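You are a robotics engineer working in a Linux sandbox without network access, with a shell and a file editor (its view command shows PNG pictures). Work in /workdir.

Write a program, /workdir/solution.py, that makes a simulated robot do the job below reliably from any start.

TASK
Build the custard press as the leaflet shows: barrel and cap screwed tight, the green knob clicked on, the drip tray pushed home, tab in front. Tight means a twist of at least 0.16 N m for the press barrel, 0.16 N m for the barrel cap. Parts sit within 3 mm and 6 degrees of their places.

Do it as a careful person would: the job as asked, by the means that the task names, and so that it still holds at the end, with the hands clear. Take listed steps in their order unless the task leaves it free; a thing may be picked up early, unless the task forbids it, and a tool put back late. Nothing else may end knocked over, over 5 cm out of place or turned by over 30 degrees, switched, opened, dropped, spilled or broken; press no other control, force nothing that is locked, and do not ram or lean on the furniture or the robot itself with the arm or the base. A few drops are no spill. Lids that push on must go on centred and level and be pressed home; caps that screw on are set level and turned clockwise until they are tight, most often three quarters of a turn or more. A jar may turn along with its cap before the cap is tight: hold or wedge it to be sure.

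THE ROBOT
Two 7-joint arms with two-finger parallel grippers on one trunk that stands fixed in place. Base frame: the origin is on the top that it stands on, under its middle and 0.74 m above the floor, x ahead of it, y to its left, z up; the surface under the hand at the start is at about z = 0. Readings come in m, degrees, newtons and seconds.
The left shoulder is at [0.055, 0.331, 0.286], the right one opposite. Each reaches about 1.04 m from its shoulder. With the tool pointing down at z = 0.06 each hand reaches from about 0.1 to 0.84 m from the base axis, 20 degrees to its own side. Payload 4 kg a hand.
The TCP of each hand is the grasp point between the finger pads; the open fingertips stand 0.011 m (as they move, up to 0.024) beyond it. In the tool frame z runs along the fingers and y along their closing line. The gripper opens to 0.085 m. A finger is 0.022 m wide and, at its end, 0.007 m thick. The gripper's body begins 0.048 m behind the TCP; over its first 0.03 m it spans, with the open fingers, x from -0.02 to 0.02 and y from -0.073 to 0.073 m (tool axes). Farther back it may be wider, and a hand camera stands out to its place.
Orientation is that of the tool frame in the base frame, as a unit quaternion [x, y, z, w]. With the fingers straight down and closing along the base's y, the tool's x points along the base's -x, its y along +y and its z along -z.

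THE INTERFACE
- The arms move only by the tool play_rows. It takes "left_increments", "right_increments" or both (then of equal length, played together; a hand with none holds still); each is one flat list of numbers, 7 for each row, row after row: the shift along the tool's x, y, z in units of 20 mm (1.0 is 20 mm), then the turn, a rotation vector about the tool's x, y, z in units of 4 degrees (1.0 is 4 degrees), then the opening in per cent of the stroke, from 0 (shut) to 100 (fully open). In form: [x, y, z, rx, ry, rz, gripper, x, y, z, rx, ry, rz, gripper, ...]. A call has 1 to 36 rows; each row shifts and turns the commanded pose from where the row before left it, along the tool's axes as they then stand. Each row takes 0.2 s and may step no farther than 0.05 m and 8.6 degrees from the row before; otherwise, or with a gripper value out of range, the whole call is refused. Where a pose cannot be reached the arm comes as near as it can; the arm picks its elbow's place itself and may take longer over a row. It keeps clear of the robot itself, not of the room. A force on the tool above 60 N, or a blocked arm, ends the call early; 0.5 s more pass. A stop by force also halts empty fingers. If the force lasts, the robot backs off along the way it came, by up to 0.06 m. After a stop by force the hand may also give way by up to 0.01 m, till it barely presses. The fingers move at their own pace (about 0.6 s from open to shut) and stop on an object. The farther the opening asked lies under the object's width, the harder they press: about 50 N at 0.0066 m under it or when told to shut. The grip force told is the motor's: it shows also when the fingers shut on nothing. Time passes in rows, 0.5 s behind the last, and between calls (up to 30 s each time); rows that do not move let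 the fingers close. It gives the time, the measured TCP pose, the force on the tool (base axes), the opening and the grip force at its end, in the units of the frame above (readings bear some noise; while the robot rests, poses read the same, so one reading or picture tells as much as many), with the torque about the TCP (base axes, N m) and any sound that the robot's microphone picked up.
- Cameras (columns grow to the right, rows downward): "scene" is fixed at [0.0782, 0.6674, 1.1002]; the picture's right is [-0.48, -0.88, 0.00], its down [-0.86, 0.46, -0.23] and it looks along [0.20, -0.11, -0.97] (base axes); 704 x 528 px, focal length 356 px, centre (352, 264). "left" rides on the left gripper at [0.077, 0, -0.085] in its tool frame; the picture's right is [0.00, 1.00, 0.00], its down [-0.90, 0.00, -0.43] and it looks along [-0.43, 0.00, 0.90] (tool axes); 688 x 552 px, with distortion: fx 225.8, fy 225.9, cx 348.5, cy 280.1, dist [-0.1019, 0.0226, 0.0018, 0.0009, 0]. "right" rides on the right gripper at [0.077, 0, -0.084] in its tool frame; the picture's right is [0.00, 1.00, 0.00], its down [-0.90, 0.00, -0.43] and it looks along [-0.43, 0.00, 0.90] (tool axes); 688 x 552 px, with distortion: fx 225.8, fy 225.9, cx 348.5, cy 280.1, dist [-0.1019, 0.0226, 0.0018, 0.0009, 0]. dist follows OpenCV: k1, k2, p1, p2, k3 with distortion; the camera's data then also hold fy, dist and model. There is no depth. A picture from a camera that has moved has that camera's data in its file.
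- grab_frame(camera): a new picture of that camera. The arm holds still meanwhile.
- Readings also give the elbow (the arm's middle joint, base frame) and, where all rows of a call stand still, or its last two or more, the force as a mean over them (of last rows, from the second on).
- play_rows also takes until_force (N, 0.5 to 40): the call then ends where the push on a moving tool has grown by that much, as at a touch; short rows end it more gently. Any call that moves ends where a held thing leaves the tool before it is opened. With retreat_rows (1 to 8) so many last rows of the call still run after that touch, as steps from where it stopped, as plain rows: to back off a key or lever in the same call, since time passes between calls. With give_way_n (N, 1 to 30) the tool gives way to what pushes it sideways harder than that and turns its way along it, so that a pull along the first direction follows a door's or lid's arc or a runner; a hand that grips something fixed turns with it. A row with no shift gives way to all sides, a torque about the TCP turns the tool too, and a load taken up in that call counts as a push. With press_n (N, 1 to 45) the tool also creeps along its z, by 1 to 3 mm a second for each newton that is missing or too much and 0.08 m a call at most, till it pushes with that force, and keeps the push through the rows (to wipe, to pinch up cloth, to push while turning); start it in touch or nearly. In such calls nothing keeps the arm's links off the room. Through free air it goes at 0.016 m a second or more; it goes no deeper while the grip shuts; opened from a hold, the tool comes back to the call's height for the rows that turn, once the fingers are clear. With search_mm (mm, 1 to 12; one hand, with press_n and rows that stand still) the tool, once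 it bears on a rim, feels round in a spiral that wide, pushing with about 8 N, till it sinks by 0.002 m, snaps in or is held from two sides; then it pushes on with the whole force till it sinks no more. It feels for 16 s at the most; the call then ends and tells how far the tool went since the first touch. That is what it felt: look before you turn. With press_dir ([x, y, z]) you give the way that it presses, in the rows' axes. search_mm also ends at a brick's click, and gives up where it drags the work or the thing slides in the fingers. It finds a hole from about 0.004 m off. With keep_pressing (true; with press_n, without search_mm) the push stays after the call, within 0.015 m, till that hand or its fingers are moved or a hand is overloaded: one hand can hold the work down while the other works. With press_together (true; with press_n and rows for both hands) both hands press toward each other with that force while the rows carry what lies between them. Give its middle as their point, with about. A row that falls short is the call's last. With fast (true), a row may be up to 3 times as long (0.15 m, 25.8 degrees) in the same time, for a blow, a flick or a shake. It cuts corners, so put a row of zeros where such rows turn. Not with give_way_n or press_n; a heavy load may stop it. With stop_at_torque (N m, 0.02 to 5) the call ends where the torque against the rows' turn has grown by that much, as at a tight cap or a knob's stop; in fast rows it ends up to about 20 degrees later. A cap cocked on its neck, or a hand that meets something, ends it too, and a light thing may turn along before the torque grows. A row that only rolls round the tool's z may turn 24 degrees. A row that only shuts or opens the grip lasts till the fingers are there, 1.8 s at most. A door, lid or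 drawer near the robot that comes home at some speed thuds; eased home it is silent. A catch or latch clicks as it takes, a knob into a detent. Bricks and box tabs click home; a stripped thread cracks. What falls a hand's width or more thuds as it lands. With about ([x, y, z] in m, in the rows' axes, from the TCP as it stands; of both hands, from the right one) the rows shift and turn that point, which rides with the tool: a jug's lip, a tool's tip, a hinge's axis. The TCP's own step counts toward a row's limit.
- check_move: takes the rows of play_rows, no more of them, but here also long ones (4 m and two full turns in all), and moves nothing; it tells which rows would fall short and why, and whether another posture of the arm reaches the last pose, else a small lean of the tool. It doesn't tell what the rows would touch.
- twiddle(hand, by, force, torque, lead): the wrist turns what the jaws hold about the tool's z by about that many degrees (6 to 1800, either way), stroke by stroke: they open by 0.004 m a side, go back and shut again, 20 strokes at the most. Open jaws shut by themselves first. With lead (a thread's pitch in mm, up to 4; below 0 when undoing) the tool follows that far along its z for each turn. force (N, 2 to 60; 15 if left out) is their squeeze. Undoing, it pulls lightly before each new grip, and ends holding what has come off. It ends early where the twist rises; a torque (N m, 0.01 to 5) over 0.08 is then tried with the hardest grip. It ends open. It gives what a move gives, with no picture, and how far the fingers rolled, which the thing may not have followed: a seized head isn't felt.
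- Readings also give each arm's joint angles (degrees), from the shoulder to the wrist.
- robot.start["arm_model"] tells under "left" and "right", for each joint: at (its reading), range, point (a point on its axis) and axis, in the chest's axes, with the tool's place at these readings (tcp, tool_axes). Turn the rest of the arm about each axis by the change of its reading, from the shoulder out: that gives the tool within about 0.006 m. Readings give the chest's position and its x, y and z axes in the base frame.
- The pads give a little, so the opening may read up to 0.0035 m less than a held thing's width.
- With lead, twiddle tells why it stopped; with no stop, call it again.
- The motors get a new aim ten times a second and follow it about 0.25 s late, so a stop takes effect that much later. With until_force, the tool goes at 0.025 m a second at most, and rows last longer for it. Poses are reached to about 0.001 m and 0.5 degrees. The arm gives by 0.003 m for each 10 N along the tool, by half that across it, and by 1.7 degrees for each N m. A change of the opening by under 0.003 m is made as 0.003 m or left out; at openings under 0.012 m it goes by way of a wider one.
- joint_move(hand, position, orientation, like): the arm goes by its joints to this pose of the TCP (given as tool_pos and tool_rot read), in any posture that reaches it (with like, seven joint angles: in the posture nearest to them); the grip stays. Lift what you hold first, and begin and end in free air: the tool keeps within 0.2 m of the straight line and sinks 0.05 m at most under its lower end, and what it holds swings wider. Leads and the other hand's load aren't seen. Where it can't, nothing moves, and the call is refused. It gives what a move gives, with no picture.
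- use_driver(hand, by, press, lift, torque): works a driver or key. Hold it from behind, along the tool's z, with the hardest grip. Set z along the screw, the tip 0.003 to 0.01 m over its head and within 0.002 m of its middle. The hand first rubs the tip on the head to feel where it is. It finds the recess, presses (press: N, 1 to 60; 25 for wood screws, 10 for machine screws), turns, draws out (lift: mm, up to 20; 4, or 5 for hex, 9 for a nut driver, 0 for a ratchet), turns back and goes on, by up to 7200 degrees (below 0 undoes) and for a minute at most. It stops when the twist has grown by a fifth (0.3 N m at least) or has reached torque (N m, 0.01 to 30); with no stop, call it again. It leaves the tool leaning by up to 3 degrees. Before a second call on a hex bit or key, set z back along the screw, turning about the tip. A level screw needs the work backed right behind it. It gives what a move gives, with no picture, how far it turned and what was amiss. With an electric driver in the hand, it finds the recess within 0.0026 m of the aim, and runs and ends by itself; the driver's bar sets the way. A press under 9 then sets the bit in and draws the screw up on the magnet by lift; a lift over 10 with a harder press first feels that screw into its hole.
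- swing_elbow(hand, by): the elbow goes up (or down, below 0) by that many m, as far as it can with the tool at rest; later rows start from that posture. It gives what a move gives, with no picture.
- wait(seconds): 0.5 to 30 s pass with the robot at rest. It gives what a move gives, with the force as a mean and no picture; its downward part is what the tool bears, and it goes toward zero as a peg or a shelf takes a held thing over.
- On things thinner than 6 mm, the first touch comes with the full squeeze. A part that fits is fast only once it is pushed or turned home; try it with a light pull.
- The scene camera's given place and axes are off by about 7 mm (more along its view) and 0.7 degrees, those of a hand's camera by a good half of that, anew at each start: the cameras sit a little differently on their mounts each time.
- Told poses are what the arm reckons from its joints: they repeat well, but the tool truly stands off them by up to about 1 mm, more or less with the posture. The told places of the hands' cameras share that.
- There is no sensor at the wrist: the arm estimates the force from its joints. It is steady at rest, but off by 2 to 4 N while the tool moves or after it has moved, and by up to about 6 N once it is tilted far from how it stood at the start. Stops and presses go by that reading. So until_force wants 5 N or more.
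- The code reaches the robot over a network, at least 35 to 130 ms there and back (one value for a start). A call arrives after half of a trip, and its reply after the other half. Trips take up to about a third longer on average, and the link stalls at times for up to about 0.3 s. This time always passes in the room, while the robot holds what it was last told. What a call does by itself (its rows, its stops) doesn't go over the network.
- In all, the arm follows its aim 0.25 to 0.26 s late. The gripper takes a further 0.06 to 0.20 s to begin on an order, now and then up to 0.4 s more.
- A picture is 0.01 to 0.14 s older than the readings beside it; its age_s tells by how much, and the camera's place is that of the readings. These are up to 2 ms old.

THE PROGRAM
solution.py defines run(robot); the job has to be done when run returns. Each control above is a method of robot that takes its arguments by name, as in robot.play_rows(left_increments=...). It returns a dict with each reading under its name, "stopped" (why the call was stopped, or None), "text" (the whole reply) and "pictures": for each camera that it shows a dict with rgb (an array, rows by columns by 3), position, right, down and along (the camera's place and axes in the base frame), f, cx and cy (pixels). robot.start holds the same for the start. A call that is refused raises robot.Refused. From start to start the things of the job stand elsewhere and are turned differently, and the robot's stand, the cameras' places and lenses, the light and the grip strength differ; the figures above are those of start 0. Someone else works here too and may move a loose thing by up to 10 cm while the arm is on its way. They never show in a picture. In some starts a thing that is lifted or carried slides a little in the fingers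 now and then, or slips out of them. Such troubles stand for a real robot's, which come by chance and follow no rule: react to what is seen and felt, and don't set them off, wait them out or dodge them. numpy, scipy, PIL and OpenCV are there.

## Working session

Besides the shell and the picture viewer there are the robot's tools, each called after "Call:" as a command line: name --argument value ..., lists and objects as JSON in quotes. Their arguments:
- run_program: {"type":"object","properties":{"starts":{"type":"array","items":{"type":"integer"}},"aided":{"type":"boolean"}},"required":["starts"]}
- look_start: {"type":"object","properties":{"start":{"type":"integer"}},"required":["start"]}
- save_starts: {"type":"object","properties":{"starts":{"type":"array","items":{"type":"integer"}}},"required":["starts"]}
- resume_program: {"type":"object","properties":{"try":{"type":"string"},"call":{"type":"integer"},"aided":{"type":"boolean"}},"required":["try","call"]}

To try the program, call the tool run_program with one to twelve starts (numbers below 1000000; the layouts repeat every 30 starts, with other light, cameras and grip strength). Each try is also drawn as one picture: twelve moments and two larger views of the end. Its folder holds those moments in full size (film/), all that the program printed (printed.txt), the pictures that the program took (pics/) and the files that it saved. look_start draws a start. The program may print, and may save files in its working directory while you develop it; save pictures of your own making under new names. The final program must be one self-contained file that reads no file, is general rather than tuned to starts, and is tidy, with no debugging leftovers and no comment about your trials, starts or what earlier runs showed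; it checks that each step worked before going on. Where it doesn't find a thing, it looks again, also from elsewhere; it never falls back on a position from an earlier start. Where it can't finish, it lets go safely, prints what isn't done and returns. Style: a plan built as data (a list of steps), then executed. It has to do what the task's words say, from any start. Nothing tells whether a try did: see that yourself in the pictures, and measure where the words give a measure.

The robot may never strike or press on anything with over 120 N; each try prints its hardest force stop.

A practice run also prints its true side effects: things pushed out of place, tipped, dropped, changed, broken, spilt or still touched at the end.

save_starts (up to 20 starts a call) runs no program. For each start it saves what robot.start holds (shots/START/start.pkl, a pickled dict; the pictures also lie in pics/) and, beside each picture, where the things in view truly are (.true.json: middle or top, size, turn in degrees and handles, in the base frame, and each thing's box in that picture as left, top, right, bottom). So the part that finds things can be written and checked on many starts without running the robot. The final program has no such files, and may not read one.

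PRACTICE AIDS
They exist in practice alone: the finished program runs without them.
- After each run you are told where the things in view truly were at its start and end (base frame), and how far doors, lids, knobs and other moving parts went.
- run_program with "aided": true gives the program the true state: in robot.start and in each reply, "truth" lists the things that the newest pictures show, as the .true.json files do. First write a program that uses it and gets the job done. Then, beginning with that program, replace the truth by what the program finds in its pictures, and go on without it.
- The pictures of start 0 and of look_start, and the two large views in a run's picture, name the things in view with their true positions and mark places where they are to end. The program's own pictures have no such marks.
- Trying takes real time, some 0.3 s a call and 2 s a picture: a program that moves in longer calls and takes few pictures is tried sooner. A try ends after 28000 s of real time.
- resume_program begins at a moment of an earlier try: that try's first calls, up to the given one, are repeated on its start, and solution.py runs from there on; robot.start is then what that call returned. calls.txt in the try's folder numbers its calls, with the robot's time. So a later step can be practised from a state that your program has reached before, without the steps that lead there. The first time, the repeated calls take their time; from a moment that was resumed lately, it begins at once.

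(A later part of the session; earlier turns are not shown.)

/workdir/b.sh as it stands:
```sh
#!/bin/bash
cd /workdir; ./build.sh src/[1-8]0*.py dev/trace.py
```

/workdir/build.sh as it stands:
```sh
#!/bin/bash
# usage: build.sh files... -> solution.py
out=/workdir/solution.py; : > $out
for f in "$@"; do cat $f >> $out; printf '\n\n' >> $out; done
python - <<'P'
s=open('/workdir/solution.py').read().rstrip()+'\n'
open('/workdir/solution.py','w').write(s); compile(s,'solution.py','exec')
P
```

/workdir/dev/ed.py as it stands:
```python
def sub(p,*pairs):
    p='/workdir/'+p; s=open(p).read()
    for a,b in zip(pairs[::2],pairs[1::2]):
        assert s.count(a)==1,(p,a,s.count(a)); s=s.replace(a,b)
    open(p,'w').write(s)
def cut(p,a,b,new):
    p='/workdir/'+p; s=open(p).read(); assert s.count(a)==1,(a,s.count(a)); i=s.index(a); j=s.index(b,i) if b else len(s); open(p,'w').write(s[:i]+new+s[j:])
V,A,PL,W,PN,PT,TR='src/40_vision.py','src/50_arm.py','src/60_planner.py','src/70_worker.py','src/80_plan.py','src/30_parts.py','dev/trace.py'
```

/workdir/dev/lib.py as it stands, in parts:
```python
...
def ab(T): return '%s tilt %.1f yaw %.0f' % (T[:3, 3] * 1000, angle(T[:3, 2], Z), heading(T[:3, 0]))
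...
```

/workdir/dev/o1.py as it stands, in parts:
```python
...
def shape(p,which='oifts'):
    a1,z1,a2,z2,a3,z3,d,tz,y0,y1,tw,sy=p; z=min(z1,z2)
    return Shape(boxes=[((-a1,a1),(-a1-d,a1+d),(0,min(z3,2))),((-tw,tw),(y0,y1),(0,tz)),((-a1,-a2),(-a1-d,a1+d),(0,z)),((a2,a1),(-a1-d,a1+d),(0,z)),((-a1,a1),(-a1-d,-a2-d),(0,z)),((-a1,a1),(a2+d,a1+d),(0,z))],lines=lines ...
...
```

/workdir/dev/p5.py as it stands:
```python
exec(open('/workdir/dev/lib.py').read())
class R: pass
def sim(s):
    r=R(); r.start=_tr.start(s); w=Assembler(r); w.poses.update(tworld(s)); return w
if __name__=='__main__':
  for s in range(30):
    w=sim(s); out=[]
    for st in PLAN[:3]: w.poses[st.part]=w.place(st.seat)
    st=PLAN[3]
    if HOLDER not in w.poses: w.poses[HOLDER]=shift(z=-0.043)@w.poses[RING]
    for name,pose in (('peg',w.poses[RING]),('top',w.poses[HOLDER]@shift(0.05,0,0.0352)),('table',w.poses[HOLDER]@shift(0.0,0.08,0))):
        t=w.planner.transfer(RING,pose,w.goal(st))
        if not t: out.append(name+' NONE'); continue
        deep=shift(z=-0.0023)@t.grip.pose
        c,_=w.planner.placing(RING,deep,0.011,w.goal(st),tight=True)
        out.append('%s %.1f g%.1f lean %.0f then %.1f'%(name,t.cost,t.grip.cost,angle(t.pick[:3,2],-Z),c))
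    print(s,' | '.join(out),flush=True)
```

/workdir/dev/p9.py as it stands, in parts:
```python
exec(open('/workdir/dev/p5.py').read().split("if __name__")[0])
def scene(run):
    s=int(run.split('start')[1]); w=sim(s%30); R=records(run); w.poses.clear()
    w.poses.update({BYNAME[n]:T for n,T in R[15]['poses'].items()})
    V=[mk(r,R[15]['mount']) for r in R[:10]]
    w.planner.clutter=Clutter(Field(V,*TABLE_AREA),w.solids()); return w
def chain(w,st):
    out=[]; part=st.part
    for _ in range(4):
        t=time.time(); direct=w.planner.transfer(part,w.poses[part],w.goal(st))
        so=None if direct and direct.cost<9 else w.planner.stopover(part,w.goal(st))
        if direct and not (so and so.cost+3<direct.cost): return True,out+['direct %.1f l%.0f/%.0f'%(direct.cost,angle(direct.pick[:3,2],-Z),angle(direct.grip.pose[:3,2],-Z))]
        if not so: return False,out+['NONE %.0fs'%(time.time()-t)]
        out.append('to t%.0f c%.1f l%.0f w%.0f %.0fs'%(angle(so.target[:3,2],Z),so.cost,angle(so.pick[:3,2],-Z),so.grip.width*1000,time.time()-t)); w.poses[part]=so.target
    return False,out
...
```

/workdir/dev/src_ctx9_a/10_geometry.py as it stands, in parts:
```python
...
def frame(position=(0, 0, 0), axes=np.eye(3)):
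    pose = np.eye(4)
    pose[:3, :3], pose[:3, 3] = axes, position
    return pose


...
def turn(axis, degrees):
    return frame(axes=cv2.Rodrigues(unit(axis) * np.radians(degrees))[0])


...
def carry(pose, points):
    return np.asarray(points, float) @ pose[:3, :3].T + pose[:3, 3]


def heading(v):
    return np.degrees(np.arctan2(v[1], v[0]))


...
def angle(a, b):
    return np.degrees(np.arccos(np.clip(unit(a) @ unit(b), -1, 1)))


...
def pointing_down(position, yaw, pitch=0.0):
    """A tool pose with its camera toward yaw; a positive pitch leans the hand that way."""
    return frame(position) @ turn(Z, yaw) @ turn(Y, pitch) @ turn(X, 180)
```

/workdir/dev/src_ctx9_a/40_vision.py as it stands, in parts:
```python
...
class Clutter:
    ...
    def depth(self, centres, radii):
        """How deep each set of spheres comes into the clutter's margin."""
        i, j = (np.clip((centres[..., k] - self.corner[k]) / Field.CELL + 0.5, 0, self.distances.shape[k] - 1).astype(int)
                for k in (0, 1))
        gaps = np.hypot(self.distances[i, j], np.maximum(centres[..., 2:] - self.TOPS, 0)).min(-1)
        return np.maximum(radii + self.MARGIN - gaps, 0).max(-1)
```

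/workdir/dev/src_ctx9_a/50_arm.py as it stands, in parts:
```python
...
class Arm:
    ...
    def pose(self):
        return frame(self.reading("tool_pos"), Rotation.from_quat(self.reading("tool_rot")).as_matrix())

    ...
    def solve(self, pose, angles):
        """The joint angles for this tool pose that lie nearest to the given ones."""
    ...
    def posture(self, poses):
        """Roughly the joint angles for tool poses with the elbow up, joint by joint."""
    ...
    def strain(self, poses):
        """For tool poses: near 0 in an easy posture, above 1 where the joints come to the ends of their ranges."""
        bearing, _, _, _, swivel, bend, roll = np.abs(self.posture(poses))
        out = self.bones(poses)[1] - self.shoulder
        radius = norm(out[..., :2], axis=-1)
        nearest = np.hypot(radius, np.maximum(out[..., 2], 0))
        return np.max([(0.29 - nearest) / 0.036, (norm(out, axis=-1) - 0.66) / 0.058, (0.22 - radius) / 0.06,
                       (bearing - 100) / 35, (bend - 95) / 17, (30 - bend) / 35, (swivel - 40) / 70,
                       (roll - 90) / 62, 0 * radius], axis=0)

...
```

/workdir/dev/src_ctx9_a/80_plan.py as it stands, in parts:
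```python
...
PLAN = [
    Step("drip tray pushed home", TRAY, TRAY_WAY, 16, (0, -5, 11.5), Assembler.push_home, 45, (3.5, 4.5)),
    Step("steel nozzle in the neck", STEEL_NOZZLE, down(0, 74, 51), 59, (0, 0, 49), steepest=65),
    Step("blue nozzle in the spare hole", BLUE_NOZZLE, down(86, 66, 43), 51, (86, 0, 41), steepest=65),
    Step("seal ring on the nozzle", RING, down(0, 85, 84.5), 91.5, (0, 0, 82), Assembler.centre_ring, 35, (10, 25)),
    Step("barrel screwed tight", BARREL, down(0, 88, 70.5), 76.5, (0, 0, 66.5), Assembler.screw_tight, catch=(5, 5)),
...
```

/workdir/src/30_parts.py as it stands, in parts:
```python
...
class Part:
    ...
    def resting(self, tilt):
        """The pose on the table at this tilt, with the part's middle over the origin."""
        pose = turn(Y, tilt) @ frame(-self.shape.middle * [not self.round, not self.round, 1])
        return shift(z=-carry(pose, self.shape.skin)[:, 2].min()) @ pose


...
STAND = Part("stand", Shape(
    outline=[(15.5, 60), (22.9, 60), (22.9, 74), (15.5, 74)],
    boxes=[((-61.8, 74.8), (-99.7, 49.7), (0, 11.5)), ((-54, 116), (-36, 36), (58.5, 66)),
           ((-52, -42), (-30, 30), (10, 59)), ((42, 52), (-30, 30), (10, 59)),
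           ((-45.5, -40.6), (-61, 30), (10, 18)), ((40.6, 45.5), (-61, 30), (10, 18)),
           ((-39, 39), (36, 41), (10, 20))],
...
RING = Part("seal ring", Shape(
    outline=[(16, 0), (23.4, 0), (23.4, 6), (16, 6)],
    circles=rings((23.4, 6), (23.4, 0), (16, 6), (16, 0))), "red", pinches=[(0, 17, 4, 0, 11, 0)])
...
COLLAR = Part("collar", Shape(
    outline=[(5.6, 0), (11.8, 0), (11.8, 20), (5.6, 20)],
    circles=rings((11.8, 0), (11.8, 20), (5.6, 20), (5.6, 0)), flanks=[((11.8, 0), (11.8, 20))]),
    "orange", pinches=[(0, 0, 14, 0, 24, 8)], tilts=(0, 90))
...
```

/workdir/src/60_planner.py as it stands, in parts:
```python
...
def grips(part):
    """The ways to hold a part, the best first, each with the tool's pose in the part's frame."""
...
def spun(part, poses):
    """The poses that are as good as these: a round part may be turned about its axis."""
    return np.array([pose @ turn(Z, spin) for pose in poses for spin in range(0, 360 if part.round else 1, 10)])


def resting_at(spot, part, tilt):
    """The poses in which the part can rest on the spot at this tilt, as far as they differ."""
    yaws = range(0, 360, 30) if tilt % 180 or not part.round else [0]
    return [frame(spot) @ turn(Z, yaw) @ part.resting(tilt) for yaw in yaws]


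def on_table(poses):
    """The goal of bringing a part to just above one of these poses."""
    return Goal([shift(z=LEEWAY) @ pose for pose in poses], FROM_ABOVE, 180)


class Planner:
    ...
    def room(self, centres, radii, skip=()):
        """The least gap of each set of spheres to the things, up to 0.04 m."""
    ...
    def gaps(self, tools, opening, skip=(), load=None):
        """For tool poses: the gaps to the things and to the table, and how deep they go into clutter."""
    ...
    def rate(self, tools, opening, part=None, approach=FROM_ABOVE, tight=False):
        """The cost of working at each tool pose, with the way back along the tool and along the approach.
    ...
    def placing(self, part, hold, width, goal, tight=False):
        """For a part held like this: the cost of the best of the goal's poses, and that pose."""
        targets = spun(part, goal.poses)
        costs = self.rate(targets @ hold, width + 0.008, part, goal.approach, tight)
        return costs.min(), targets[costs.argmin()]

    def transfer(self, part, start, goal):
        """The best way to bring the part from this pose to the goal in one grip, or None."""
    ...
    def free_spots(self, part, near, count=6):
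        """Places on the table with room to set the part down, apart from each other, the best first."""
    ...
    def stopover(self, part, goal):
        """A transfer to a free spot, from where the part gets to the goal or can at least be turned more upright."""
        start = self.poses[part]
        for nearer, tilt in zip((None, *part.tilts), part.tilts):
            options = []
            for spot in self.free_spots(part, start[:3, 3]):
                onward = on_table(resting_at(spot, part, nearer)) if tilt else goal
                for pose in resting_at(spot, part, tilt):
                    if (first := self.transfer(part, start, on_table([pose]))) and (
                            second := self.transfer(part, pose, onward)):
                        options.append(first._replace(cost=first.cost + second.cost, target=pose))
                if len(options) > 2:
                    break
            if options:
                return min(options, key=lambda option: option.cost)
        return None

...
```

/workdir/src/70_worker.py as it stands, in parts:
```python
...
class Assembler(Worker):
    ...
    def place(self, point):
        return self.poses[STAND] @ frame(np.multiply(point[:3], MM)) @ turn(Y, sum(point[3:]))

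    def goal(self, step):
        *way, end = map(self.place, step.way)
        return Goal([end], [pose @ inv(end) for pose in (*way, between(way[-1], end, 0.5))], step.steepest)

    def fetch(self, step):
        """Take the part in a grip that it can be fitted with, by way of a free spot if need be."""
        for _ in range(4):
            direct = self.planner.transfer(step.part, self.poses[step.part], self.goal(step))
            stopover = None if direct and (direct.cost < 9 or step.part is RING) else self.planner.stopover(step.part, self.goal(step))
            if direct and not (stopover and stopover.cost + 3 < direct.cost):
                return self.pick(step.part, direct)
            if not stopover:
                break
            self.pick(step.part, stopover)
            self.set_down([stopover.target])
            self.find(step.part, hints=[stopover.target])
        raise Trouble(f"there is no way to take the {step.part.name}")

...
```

```bash
cd /workdir && cat > dev/p10.py <<'E'
exec(open('/workdir/dev/p9.py').read().split("if __name__")[0].replace("exec(open('/workdir/dev/p5.py').read().split(\"","") if 0 else open('/workdir/dev/p9.py').read().rsplit("if __name__",1)[0])
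run,kk=sys.argv[1],int(sys.argv[2])
rng=np.random.default_rng(int(run.split('start')[1])); w0=scene(run); base=dict(w0.poses)
for k,tilt in ((8,180),(8,64),(6,180),(6,90),(1,180),(4,180),(4,95),(5,98),(7,90)):
    st=PLAN[k]; w=w0; w.poses.clear(); w.poses.update(base)
    for s2 in PLAN[:k]: w.poses[s2.part]=w.place(s2.seat)
    for _ in range(200):
        p=(base[st.part]if rng.random()<0.5 else base[STAND])[:3,3]*[1,1,0]+np.r_[rng.normal(0,0.08,2),0]
        T=frame(p)@turn(Z,rng.uniform(0,360))@st.part.resting(tilt); pts=carry(T,st.part.shape.skin)[None]
        if w.planner.room(pts,0.0,(st.part,))[0]>0.002 and w.planner.clutter.depth(pts,np.zeros(pts.shape[1]))[0]<0.004: break
    w.poses[st.part]=T
    if k==kk: break
part=st.part; print(ab(T)); P=w.planner
for q,U in w.poses.items(): print(q.name,ab(U))
for g in grips(part):
    c=g.cost+P.rate(spun(part,[T])@g.pose,g.opening,part)
    if np.isfinite(c.min()): print('%.1f w%.0f p%.0f'%(c.min(),g.width*1000,angle(g.pose[:3,2],-Z)),end='; ')
print()
for spot in P.free_spots(part,T[:3,3]):
    print(spot*1000,[ (lambda t: t and round(t.cost,1))(P.transfer(part,pose,on_table(resting_at(spot,part,0)))) for pose in resting_at(spot,part,part.tilts[1])[::2]])
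E
(python dev/p10.py 032_start71 7 > /tmp/a.txt 2>&1 & python dev/p10.py 032_start66 1 > /tmp/b.txt 2>&1; wait); cat /tmp/a.txt /tmp/b.txt
```

```text
[295.3 414.4  11.8] tilt 90.0 yaw -136
stand [374.6 160.4   0. ] tilt 0.0 yaw 8
leaflet [623.7 293.5   0. ] tilt 0.0 yaw -90
ring holder [199.5 404.7   0. ] tilt 0.0 yaw -78
seal ring [374.6 160.4  82. ] tilt 0.0 yaw 8
blue nozzle [459.8 171.9  41. ] tilt 0.0 yaw 8
knob [364.7 502.2   0. ] tilt 0.0 yaw -0
barrel cap [374.6 160.4 152. ] tilt 0.0 yaw 8
collar [295.3 414.4  11.8] tilt 90.0 yaw -136
drip tray [375.2 155.4  11.5] tilt 0.0 yaw 8
barrel [374.6 160.4  66.5] tilt 0.0 yaw 8
piston [374.6 160.4  88. ] tilt 0.0 yaw 8
steel nozzle [374.6 160.4  49. ] tilt 0.0 yaw 8
1.8 w24 p95; 1.3 w24 p105; 1.6 w24 p115; 3.2 w24 p125; 7.2 w24 p105; 6.2 w24 p95; 5.7 w24 p85; 5.5 w24 p85; 5.3 w24 p95; 5.3 w24 p105; 5.6 w24 p115; 6.2 w24 p125; 
[424.4 394.1   0. ] [None, None, None, None, None, None]
[370.  329.9   0. ] [None, None, None, None, None, None]
[278.5 590.4   0. ] [None, None, None, None, None, None]
[216.4  -5.4   0. ] [None, None, None, None, None, None]
[330.5 402.4   0. ] [None, None, None, None, None, None]
[ 81.8 578.9   0. ] [None, None, None, None, None, None]
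[367. 213.  36.] tilt 180.0 yaw 90
stand [283.7 268.9   0. ] tilt 0.0 yaw 140
leaflet [596.    8.6   0. ] tilt 0.0 yaw -131
ring holder [459.1 410.    0. ] tilt 0.0 yaw 45
seal ring [459.3 409.9  43. ] tilt 0.0 yaw -0
blue nozzle [364.5 452.1   0. ] tilt 0.0 yaw 0
knob [551.1 214.5   0. ] tilt 0.0 yaw 0
barrel cap [486.7 301.7   0. ] tilt 0.0 yaw 0
collar [413.5 196.3   0. ] tilt 0.0 yaw 0
drip tray [287.  272.8  11.5] tilt 0.0 yaw 140
barrel [201.8  34.1   0. ] tilt 0.0 yaw -0
piston [474.7 124.8   0. ] tilt 0.0 yaw 0
steel nozzle [367. 213.  36.] tilt 180.0 yaw 90
1.1 w47 p175; 1.9 w47 p175; 2.6 w28 p175; 2.8 w28 p165; 3.1 w28 p155; 3.4 w28 p145; 3.8 w28 p135; 5.4 w28 p125; 6.5 w28 p145; 5.8 w28 p155; 4.7 w28 p165; 3.0 w28 p175; 5.1 w47 p175; 5.3 w47 p165; 6.1 w47 p155; 8.9 w47 p165; 5.8 w47 p175; 6.6 w28 p175; 6.8 w28 p165; 7.1 w28 p155; 7.4 w28 p145; 7.8 w28 p135; 9.2 w28 p125; 10.4 w28 p145; 9.5 w28 p155; 8.7 w28 p165; 7.0 w28 p175; 
[343.3  92.1   0. ] [np.float64(3.2), np.float64(2.6), np.float64(2.7), np.float64(2.5), np.float64(2.5), np.float64(2.7)]
[336.3   0.5   0. ] [np.float64(3.1), np.float64(2.5), np.float64(2.8), np.float64(2.5), np.float64(2.5), np.float64(3.9)]
[343.3 567.7   0. ] [np.float64(2.5), np.float64(2.7), np.float64(2.7), np.float64(2.5), np.float64(2.7), np.float64(2.6)]
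[289.9 -68.5   0. ] [np.float64(2.9), np.float64(2.4), np.float64(2.6), np.float64(2.4), np.float64(2.5), np.float64(2.9)]
[ 217.2 -102.4    0. ] [np.float64(2.4), np.float64(2.4), np.float64(2.6), np.float64(2.5), np.float64(3.0), np.float64(2.8)]
[251.4 490.6   0. ] [np.float64(3.2), np.float64(3.2), np.float64(2.8), np.float64(2.8), np.float64(3.2), np.float64(2.7)]
```

```bash
cd /workdir && cat > dev/p11.py <<'E'
exec(open('/workdir/dev/p9.py').read().rsplit("if __name__",1)[0])
w=scene('032_start71'); P=w.planner; part=COLLAR
spot=np.array([0.2785,0.5904,0])
for pose in resting_at(spot,part,90)[::3]:
  for g in grips(part):
    if 30<angle(g.pose[:3,2],-Z)<60:
        picks=spun(part,[pose])@g.pose; i=picks[:,2,2].argmin()
        print('%.1f p%.0f'%(g.cost,angle(g.pose[:3,2],-Z)*np.sign(g.pose[0,2])),'pick %.1f'%P.rate(picks,g.opening,part).min(),'h',P.gaps(picks[i:i+1],g.opening,(part,))[1]*1000,'strain %.2f'%w.arm.strain(picks[i]),'place %.1f'%P.placing(part,g.pose,g.width,on_table(resting_at(spot,part,0)))[0])
  print()
E
python dev/p11.py | head -30
```

```text
1.0 p55 pick 0.9 h [0.8] strain 0.00 place inf
1.0 p45 pick inf h [0.1] strain 0.00 place inf
1.0 p35 pick inf h [-10.9] strain 0.00 place 2.7
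1.0 p-35 pick inf h [-0.3] strain 1.20 place 0.9
1.0 p-45 pick inf h [0.1] strain 1.17 place 1.2
1.0 p-55 pick inf h [0.8] strain 1.13 place inf
5.0 p55 pick 0.9 h [5.1] strain 0.00 place inf
5.0 p45 pick inf h [3.8] strain 0.00 place inf
5.0 p35 pick inf h [-8.] strain 0.00 place 2.7
5.0 p-35 pick inf h [2.7] strain 1.20 place 0.9
5.0 p-45 pick inf h [3.8] strain 1.17 place 1.2
5.0 p-55 pick 2.7 h [5.1] strain 1.12 place inf

1.0 p55 pick 2.6 h [0.8] strain 0.00 place inf
1.0 p45 pick inf h [0.1] strain 0.00 place inf
1.0 p35 pick inf h [-10.9] strain 0.00 place 2.7
1.0 p-35 pick inf h [-0.3] strain 1.24 place 0.9
1.0 p-45 pick inf h [0.1] strain 1.22 place 1.2
1.0 p-55 pick inf h [0.8] strain 1.18 place inf
5.0 p55 pick 1.5 h [5.1] strain 0.00 place inf
5.0 p45 pick 7.9 h [3.8] strain 0.00 place inf
5.0 p35 pick inf h [-8.] strain 0.00 place 2.7
5.0 p-35 pick inf h [2.7] strain 1.24 place 0.9
5.0 p-45 pick inf h [3.8] strain 1.22 place 1.2
5.0 p-55 pick inf h [5.1] strain 1.18 place inf

1.0 p55 pick 2.2 h [0.8] strain 0.78 place inf
1.0 p45 pick inf h [0.1] strain 0.81 place inf
1.0 p35 pick inf h [-10.9] strain 0.68 place 2.7
1.0 p-35 pick inf h [-0.3] strain 1.30 place 0.9
```

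```bash
cd /workdir && cat > dev/p11.py <<'E'
exec(open('/workdir/dev/p9.py').read().rsplit("if __name__",1)[0])
w=scene('032_start71'); P=w.planner; part=COLLAR; a=w.arm
print(a.ranges.T,a.hand,a.upper,a.fore)
spot=np.array([0.2785,0.5904,0.02])
for yaw in range(0,360,20):
    T=pointing_down(spot,yaw+heading(spot-a.shoulder),-45)
    q=a.solve(T,a.posture(T))
    print(yaw,a.posture(T).round(),q.round(),'%.2f'%a.strain(T),[x*1000 for x in P.gaps(T[None],0.04,(part,))], P.rate(T[None],0.04,part))
E
python dev/p11.py | head -30
```

```text
[[-175. -126. -175.    2. -175. -117. -175.]
 [ 175.  126.  175.  145.  175.  117.  175.]] 0.3095004200320251 0.42078824841005247 0.31440599548990794
0 [ -50.   74.   -0.  166. -180.  105. -180.] [ -59.   75.  -11.  144. -173.  113. -166.] 4.69 [array([5.1]), array([-3.1]), array([0.])] [inf]
20 [-21.  67.  -0. 161. 135.  82. 147.] [-25.  61.  -5. 144. 144.  81. 152.] 3.78 [array([17.8]), array([-3.1]), array([0.])] [inf]
40 [-11.  55.  -0. 148.  98.  51. 165.] [-13.  54.  -3. 144. 118.  55. 154.] 1.88 [array([16.9]), array([-3.1]), array([0.])] [inf]
60 [ -11.   51.   -0.  134.   63.   42. -171.] [   2.   52.   17.  135.   83.   31. -173.] 1.30 [array([4.]), array([-3.1]), array([0.])] [inf]
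80 [ -14.   51.   -0.  121.   42.   48. -160.] [ -10.   51.    7.  121.   54.   44. -166.] 1.13 [array([-1.7]), array([-3.1]), array([0.])] [inf]
100 [ -20.   53.   -0.  109.   30.   58. -158.] [ -17.   53.    4.  109.   37.   56. -160.] 1.10 [array([2.4]), array([-3.1]), array([0.])] [inf]
120 [ -27.   56.   -0.   98.   21.   67. -161.] [ -26.   56.    3.   98.   26.   66. -161.] 1.14 [array([4.2]), array([-3.1]), array([0.])] [inf]
140 [ -35.   59.   -0.   89.   14.   75. -166.] [ -34.   59.    2.   89.   17.   75. -166.] 1.22 [array([3.1]), array([-3.1]), array([0.])] [inf]
160 [ -42.   60.   -0.   84.    7.   80. -172.] [ -42.   60.    1.   84.    8.   80. -172.] 1.33 [array([6.4]), array([-3.1]), array([0.])] [inf]
180 [ -50.   61.   -0.   82.    0.   82. -180.] [ -45.   61.    9.   82.   -6.   83. -173.] 1.45 [array([-1.6]), array([-3.1]), array([0.5])] [inf]
200 [-58.  60.  -0.  84.  -7.  80. 172.] [-58.  60.  -1.  84.  -8.  80. 172.] 1.33 [array([0.8]), array([-3.1]), array([5.4])] [inf]
220 [-65.  59.  -0.  89. -14.  75. 166.] [-67.  59.  -2.  89. -17.  75. 166.] 1.22 [array([15.]), array([-3.1]), array([5.4])] [inf]
240 [-73.  56.  -0.  98. -21.  67. 161.] [-75.  56.  -3.  98. -26.  67. 161.] 1.14 [array([23.1]), array([-3.1]), array([5.4])] [inf]
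260 [-80.  53.  -0. 109. -30.  58. 158.] [-83.  53.  -4. 109. -37.  56. 161.] 1.10 [array([27.]), array([-3.1]), array([0.5])] [inf]
280 [-86.  51.  -0. 121. -42.  48. 160.] [-91.  51.  -7. 121. -54.  44. 166.] 1.13 [array([31.3]), array([-3.1]), array([0.])] [inf]
300 [-89.  51.  -0. 134. -63.  42. 171.] [-102.   53.  -17.  134.  -83.   31.  173.] 1.30 [array([30.8]), array([-3.1]), array([0.])] [inf]
320 [ -89.   55.   -0.  148.  -98.   51. -165.] [ -88.   54.    2.  144. -118.   54. -153.] 1.88 [array([30.6]), array([-3.1]), array([0.])] [inf]
340 [ -79.   67.   -0.  161. -135.   82. -147.] [ -79.   60.    1.  144. -146.   78. -149.] 3.78 [array([18.3]), array([-3.1]), array([0.])] [inf]
```

```bash
cd /workdir && cat > /tmp/e.py <<'E'
exec(open('/workdir/dev/ed.py').read())
sub(A,'(roll - 90) / 62','(roll - 90) / 72')
sub(PL,'''        """A transfer to a free spot, from where the part gets to the goal or can at least be turned more upright."""
        start = self.poses[part]
        for nearer, tilt in zip((None, *part.tilts), part.tilts):
''','''        """A transfer to a free spot, from where the part gets to the goal or can at least be turned more upright.

        A part that is laid on its side is let go about level, and tips over the rest of the way by itself.
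        """
        start, tilts = self.poses[part], [tilt and max(tilt, 82) for tilt in part.tilts]
        for nearer, tilt in zip((None, *tilts), tilts):
''')
sub(W,'''            stopover = None if direct and (direct.cost < 9 or step.part is RING) else self.planner.stopover(step.part, self.goal(step))
''','''            easy = direct and (direct.cost < 7 or step.part is RING)
            stopover = None if easy else self.planner.stopover(step.part, self.goal(step))
''')
sub('dev/p9.py','direct.cost<9','direct.cost<7',"w.poses[part]=so.target","w.poses[part]=so.target if abs(angle(so.target[:3,2],Z)-82)>1 else frame(carry(so.target,part.shape.middle)*[1,1,0])@turn(Z,heading(so.target[:3,2]))@part.resting(part.tilts[1])")
E
python /tmp/e.py; (timeout 570 python dev/p9.py 032_start66 032_start83 > /tmp/a.txt 2>&1 & timeout 570 python dev/p9.py 032_start71 032_start62 > /tmp/b.txt 2>&1; wait); cat /tmp/a.txt /tmp/b.txt
```

```text
032_start66 knob 180 [445.  90.   0.] gap 40 OK to t82 c9.4 l55 w23 31s | direct 2.7 l49/15
032_start66 knob 64 [586. 237.   0.] gap 40 OK direct 3.4 l41/25
032_start66 barrel cap 180 [482. 204.   0.] gap 20 OK to t90 c9.7 l35 w59 39s | to t0 c4.4 l48 w59 5s | direct 0.3 l0/0
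032_start66 barrel cap 90 [481. 270.   0.] gap 38 OK to t0 c5.3 l46 w59 4s | direct 0.3 l0/0
032_start66 steel nozzle 180 [367. 213.   0.] gap 14 OK to t82 c10.1 l45 w28 32s | direct 3.9 l24/35
032_start66 barrel 180 [117.  29.   0.] gap 35 OK to t95 c8.1 l45 w48 20s | to t0 c4.3 l22 w48 3s | direct 0.0 l0/0
032_start66 barrel 95 [223. -31.   0.] gap 40 OK to t0 c4.6 l36 w48 3s | direct 0.0 l0/0
032_start66 piston 98 [511. 151.   0.] gap 4 OK to t0 c6.4 l33 w10 3s | direct 0.0 l0/0
032_start66 collar 90 [417. 181.   0.] gap 40 OK to t0 c7.2 l25 w24 4s | direct 1.5 l0/0
032_start83 knob 180 [550. 378.   0.] gap 35 OK to t82 c9.6 l45 w23 34s | direct 3.1 l41/25
032_start83 knob 64 [678. 399.   0.] gap 40 OK direct 6.4 l40/25
032_start83 barrel cap 180 [499. 347.   0.] gap 13 OK to t90 c10.0 l45 w59 33s | direct 5.4 l65/25
032_start83 barrel cap 90 [646. 376.   0.] gap 11 OK to t0 c6.0 l48 w59 4s | direct 0.4 l0/0
032_start83 steel nozzle 180 [229. 380.   0.] gap 40 OK to t82 c9.5 l55 w28 17s | direct 3.8 l23/35
032_start83 barrel 180 [  3. 252.   0.] gap 20 OK to t95 c8.6 l45 w48 19s | to t0 c4.4 l22 w48 3s | direct 0.0 l0/0
032_start83 barrel 95 [ 60. 129.   0.] gap 28 OK to t0 c5.8 l28 w48 3s | direct 0.1 l0/0
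032_start83 piston 98 [205.  89.   0.] gap 40 OK to t0 c8.4 l16 w10 7s | direct 0.0 l0/0
032_start83 collar 90 [316. 262.   0.] gap 40 OK to t0 c6.6 l35 w24 6s | direct 1.5 l0/0
032_start71 knob 180 [406. 493.   0.] gap 40 OK to t82 c9.5 l55 w23 30s | direct 2.6 l39/25
032_start71 knob 64 [406. 530.   0.] gap 40 OK direct 2.7 l40/25
032_start71 barrel cap 180 [472. 426.   0.] gap 29 OK to t90 c9.7 l45 w59 34s | to t0 c4.5 l48 w59 4s | direct 0.3 l0/0
032_start71 barrel cap 90 [361. 258.   0.] gap 14 OK to t90 c5.5 l11 w59 38s | to t0 c4.5 l48 w59 4s | direct 0.3 l0/0
032_start71 steel nozzle 180 [496. 142.   0.] gap 10 OK to t180 c9.5 l5 w47 112s | to t82 c9.7 l55 w28 33s | direct 3.6 l35/25
032_start71 barrel 180 [194. 106.   0.] gap 40 OK to t95 c9.1 l45 w48 25s | to t0 c4.9 l62 w48 3s | direct 0.0 l0/0
032_start71 barrel 95 [252.  19.   0.] gap 24 OK to t0 c6.2 l44 w60 7s | direct 0.0 l0/0
032_start71 piston 98 [ 370. -134.    0.] gap 40 OK to t0 c5.9 l33 w10 3s | direct 0.0 l0/0
032_start71 collar 90 [288. 407.   0.] gap 40 OK to t90 c6.9 l15 w24 18s | to t0 c6.8 l35 w24 4s | direct 1.5 l0/0
032_start62 knob 180 [217. 169.   0.] gap 32 OK to t82 c9.6 l55 w23 22s | direct 2.6 l40/25
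032_start62 knob 64 [170. 111.   0.] gap 40 OK direct 3.5 l41/25
032_start62 barrel cap 180 [271. 454.   0.] gap 40 OK to t90 c9.9 l45 w59 23s | direct 5.0 l67/25
032_start62 barrel cap 90 [525. 164.   0.] gap 11 OK to t0 c10.0 l52 w59 5s | direct 0.3 l0/0
032_start62 steel nozzle 180 [647. 266.   0.] gap 40 OK to t82 c11.0 l45 w28 26s | direct 4.5 l15/45
032_start62 barrel 180 [436. 184.   0.] gap 8 OK to t95 c9.7 l55 w60 25s | to t0 c4.3 l22 w48 3s | direct 0.0 l0/0
032_start62 barrel 95 [314. 378.   0.] gap 10 OK to t95 c5.5 l10 w48 21s | to t0 c4.1 l36 w48 3s | direct 0.0 l0/0
032_start62 piston 98 [125. 130.   0.] gap 40 OK to t0 c10.2 l38 w10 4s | direct 0.0 l0/0
032_start62 collar 90 [417. 298.   0.] gap 8 FAIL NONE 41s
```

```bash
cd /workdir && ./b.sh
```

```text
(no output)
```

Call:
run_program --starts '[83,85,79,66]' --aided true

```text
start 83: the program ran to its end; ended at 1264 s after 684 calls; force stops 0; side effects: none; picture: runs/034_start83/film.png
truly, at the start (base frame, m): press stand middle [0.439, 0.132, 0.037], turned -139.0 degrees; steel nozzle middle [0.253, 0.363, 0.018], turned -116.0 degrees; blue nozzle middle [0.369, 0.264, 0.018], turned 79.0 degrees; seal ring middle [0.46, 0.41, 0.046], turned 45.0 degrees; press piston middle [0.211, 0.224, 0.062], turned 14.0 degrees; portion collar middle [0.147, 0.253, 0.01], turned 123.0 degrees; drip tray middle [0.26, 0.095, 0.018], turned -140.0 degrees; press barrel middle [0.062, 0.118, 0.028], turned 29.0 degrees; barrel cap middle [0.551, 0.291, 0.009], turned 40.0 degrees; palm knob middle [0.583, 0.382, 0.016], turned -51.0 degrees; fried spring roll middle [0.591, 0.668, 0.012], turned -51.0 degrees; nozzle holder middle [0.46, 0.41, 0.023], turned -135.0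 degrees; small cracker sandwich middle [0.672, 0.587, 0.011], turned -130.0 degrees; custard press leaflet middle [0.615, 0.026, 0.133], turned -134.0 degrees; pink snack box right inner wall middle [0.709, 0.705, 0.001], turned to 0.0 degrees (shut 90.0, open 0.0); custard pot middle [0.739, 0.52, 0.015], turned -135.0 degrees
truly, at the end (base frame, m): press stand middle [0.439, 0.133, 0.037], turned -140.0 degrees; blue nozzle middle [0.41, 0.076, 0.059], turned 128.0 degrees; press piston middle [0.476, 0.131, 0.15], turned -94.0 degrees; portion collar middle [0.476, 0.131, 0.18], turned 23.0 degrees; drip tray middle [0.471, 0.136, 0.03], turned -140.0 degrees; press barrel middle [0.476, 0.131, 0.114], turned -130.0 degrees; barrel cap middle [0.476, 0.131, 0.161], turned -69.0 degrees; palm knob middle [0.476, 0.131, 0.214], turned -162.0 degrees; brown egg middle [-0.072, -0.233, 0.036], turned 45.0 degrees; brown egg middle [-0.12, -0.281, 0.036], turned 45.0 degrees; brown egg middle [-0.12, -0.185, 0.036], turned 45.0 degrees; brown egg middle [-0.168, -0.233, 0.036], turned 45.0 degrees; egg holder middle [-0.12, -0.233, 0.011], turned -135.0 degrees; long sleeve middle [-0.06, -0.138, 0.03], turned 45.0 degrees; lifting knob middle [0.0, -0.17, 0.018], turned 45.0 degrees; short sleeve middle [-0.016, -0.093, 0.015], turned 45.0 degrees
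truly, parts that move: pink snack box right inner wall turns from 90 (shut) to 0 (open) degrees: 0 at the start, 0 to 0 on the way, 0 at the end; pink snack box right wall top turns from 90 (shut) to 0 (open) degrees: 0 at the start, 0 to 0 on the way, 0 at the end
Trouble: stopped in row 4 (left hand): the held thing left the tool; the commanded pose is now the measured one.
Trouble: stopped (left hand): the held thing left the tool; the commanded pose is now the measured one.
The custard press is built.

start 85: the program ran to its end; ended at 1086 s after 560 calls; force stops 0; side effects: none; picture: runs/034_start85/film.png
truly, at the start (base frame, m): press stand middle [0.44, 0.547, 0.037], turned 91.0 degrees; steel nozzle middle [0.308, 0.679, 0.018], turned 169.0 degrees; blue nozzle middle [0.314, 0.602, 0.018], turned 61.0 degrees; seal ring middle [0.16, 0.76, 0.046], turned 77.0 degrees; press piston middle [0.182, 0.343, 0.062], turned -165.0 degrees; portion collar middle [0.322, 0.533, 0.01], turned 135.0 degrees; drip tray middle [0.226, 0.481, 0.018], turned 78.0 degrees; press barrel middle [0.309, 0.343, 0.028], turned 161.0 degrees; barrel cap middle [0.375, 0.768, 0.009], turned 70.0 degrees; palm knob middle [0.371, 0.89, 0.016], turned 56.0 degrees; nozzle holder middle [0.16, 0.76, 0.023], turned -103.0 degrees; brown egg middle [0.314, -0.016, 0.036], turned 90.0 degrees; lifting knob middle [0.32, 0.08, 0.018], turned 90.0 degrees; brown egg middle [0.314, -0.084, 0.036], turned 90.0 degrees; brown egg middle [0.246, -0.016, 0.036], turned 90.0 degrees; long sleeve middle [0.255, 0.06, 0.03], turned 90.0 degrees
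truly, at the end (base frame, m): press stand middle [0.44, 0.546, 0.037], turned 92.0 degrees; blue nozzle middle [0.414, 0.605, 0.059], turned 123.0 degrees; press piston middle [0.416, 0.519, 0.15], turned -54.0 degrees; portion collar middle [0.416, 0.519, 0.18], turned -127.0 degrees; drip tray middle [0.422, 0.518, 0.03], turned 92.0 degrees; press barrel middle [0.416, 0.519, 0.114], turned -28.0 degrees; barrel cap middle [0.416, 0.519, 0.161], turned 20.0 degrees; palm knob middle [0.416, 0.519, 0.214], turned 7.0 degrees; long sleeve middle [0.255, 0.06, 0.03], turned 90.0 degrees; short sleeve middle [0.255, 0.123, 0.015], turned 90.0 degrees; lifting knob middle [0.32, 0.08, 0.018], turned 90.0 degrees; brown egg middle [0.246, -0.016, 0.036], turned 90.0 degrees; brown egg middle [0.314, -0.016, 0.036], turned 90.0 degrees; egg holder middle [0.28, -0.05, 0.011], turned -90.0 degrees; brown egg middle [0.246, -0.084, 0.036], turned 90.0 degrees; brown egg middle [0.314, -0.084, 0.036], turned 90.0 degrees
truly, parts that move: pink snack box right inner wall turns from 90 (shut) to 0 (open) degrees: 0 at the start, 0 to 0 on the way, 0 at the end; pink snack box right wall top turns from 90 (shut) to 0 (open) degrees: 0 at the start, 0 to 0 on the way, 0 at the end; pink snack box right outer wall turns from 90 (shut) to 0 (open) degrees: -0 at the start, -0 to -0 on the way, -0 at the end; pink snack box right back ear turns from 90 (shut) to 0 (open) degrees: 0 at the start, 0 to 0 on the way, 0 at the end
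Trouble: the collar is no longer where it was.
The custard press is built.

start 79: the program ran to its end; ended at 1034 s after 513 calls; force stops 0; side effects: none; picture: runs/034_start79/film.png
truly, at the start (base frame, m): press stand middle [0.325, 0.143, 0.037], turned 175.0 degrees; steel nozzle middle [0.06, 0.227, 0.018], turned -85.0 degrees; blue nozzle middle [0.269, 0.436, 0.018], turned -98.0 degrees; seal ring middle [0.168, 0.406, 0.046], turned 98.0 degrees; press piston middle [0.257, -0.184, 0.062], turned 62.0 degrees; portion collar middle [0.413, 0.007, 0.01], turned 133.0 degrees; drip tray middle [0.194, -0.024, 0.018], turned -108.0 degrees; press barrel middle [0.074, -0.125, 0.048], turned 123.0 degrees; barrel cap middle [0.371, 0.288, 0.009], turned 68.0 degrees; palm knob middle [0.379, 0.385, 0.016], turned 117.0 degrees; custard press leaflet middle [0.565, 0.177, 0.133], turned -94.0 degrees; custard pot middle [0.305, 0.64, 0.015], turned -90.0 degrees; nozzle holder middle [0.168, 0.406, 0.023], turned -82.0 degrees
truly, at the end (base frame, m): press stand middle [0.325, 0.143, 0.037], turned 175.0 degrees; blue nozzle middle [0.264, 0.124, 0.059], turned 118.0 degrees; press piston middle [0.349, 0.115, 0.15], turned -63.0 degrees; portion collar middle [0.35, 0.116, 0.18], turned -32.0 degrees; drip tray middle [0.351, 0.122, 0.03], turned 175.0 degrees; press barrel middle [0.349, 0.116, 0.114], turned -2.0 degrees; barrel cap middle [0.349, 0.116, 0.161], turned 103.0 degrees; palm knob middle [0.349, 0.115, 0.214], turned 51.0 degrees; fried spring roll middle [0.095, 0.64, 0.012], turned -6.0 degrees; small cracker sandwich middle [0.21, 0.64, 0.011], turned -85.0 degrees; nozzle holder middle [0.168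, 0.407, 0.023], turned -82.0 degrees; pink snack box right inner wall middle [0.152, 0.75, 0.001], turned to 0.0 degrees (shut 90.0, open 0.0); custard pot middle [0.305, 0.64, 0.015], turned -90.0 degrees
truly, parts that move: pink snack box right lid wing turns from 90 (shut) to 0 (open) degrees: 0 at the start, 0 to 0 on the way, 0 at the end; pink snack box right inner wall turns from 90 (shut) to 0 (open) degrees: 0 at the start, 0 to 0 on the way, 0 at the end; pink snack box right wall top turns from 90 (shut) to 0 (open) degrees: 0 at the start, 0 to 0 on the way, 0 at the end; pink snack box right outer wall turns from 90 (shut) to 0 (open) degrees: -0 at the start, -0 to -0 on the way, -0 at the end; pink snack box right front ear turns from 90 (shut) to 0 (open) degrees: -0 at the start, -0 to -0 on the way, -0 at the end
The custard press is built.

start 66: the program ran to its end; ended at 1016 s after 510 calls; force stops 0; side effects: none; picture: runs/034_start66/film.png
truly, at the start (base frame, m): press stand middle [0.279, 0.306, 0.037], turned 140.0 degrees; steel nozzle middle [0.623, 0.34, 0.018], turned -38.0 degrees; blue nozzle middle [0.365, 0.452, 0.018], turned -135.0 degrees; seal ring middle [0.46, 0.41, 0.046], turned 45.0 degrees; press piston middle [0.475, 0.124, 0.062], turned 175.0 degrees; portion collar middle [0.414, 0.196, 0.01], turned -167.0 degrees; drip tray middle [0.171, 0.151, 0.018], turned -116.0 degrees; press barrel middle [0.202, 0.034, 0.048], turned 36.0 degrees; barrel cap middle [0.487, 0.302, 0.009], turned -139.0 degrees; palm knob middle [0.551, 0.214, 0.016], turned -151.0 degrees; fried spring roll middle [0.591, 0.668, 0.012], turned -51.0 degrees; nozzle holder middle [0.46, 0.41, 0.023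], turned -135.0 degrees; custard press leaflet middle [0.596, 0.007, 0.133], turned -131.0 degrees; small cracker sandwich middle [0.672, 0.587, 0.011], turned -130.0 degrees; custard pot middle [0.739, 0.52, 0.015], turned -135.0 degrees; pink snack box right inner wall middle [0.709, 0.705, 0.001], turned to 0.0 degrees (shut 90.0, open 0.0)
truly, at the end (base frame, m): press stand middle [0.279, 0.306, 0.037], turned 140.0 degrees; blue nozzle middle [0.219, 0.325, 0.059], turned -136.0 degrees; press piston middle [0.284, 0.269, 0.15], turned 71.0 degrees; portion collar middle [0.284, 0.269, 0.18], turned -26.0 degrees; drip tray middle [0.289, 0.276, 0.03], turned 141.0 degrees; press barrel middle [0.284, 0.269, 0.114], turned 177.0 degrees; barrel cap middle [0.284, 0.269, 0.161], turned 120.0 degrees; palm knob middle [0.284, 0.269, 0.214], turned 109.0 degrees; brown egg middle [-0.072, -0.233, 0.036], turned 45.0 degrees; brown egg middle [-0.12, -0.281, 0.036], turned 45.0 degrees; brown egg middle [-0.12, -0.185, 0.036], turned 45.0 degrees; brown egg middle [-0.168, -0.233, 0.036], turned 45.0 degrees; egg holder middle [-0.12, -0.233, 0.011], turned -135.0 degrees; long sleeve middle [-0.06, -0.138, 0.03], turned 45.0 degrees; lifting knob middle [0.0, -0.17, 0.018], turned 45.0 degrees; short sleeve middle [-0.016, -0.093, 0.015], turned 45.0 degrees
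truly, parts that move: pink snack box right inner wall turns from 90 (shut) to 0 (open) degrees: 0 at the start, 0 to 0 on the way, 0 at the end; pink snack box right wall top turns from 90 (shut) to 0 (open) degrees: 0 at the start, 0 to 0 on the way, 0 at the end
The custard press is built.
```

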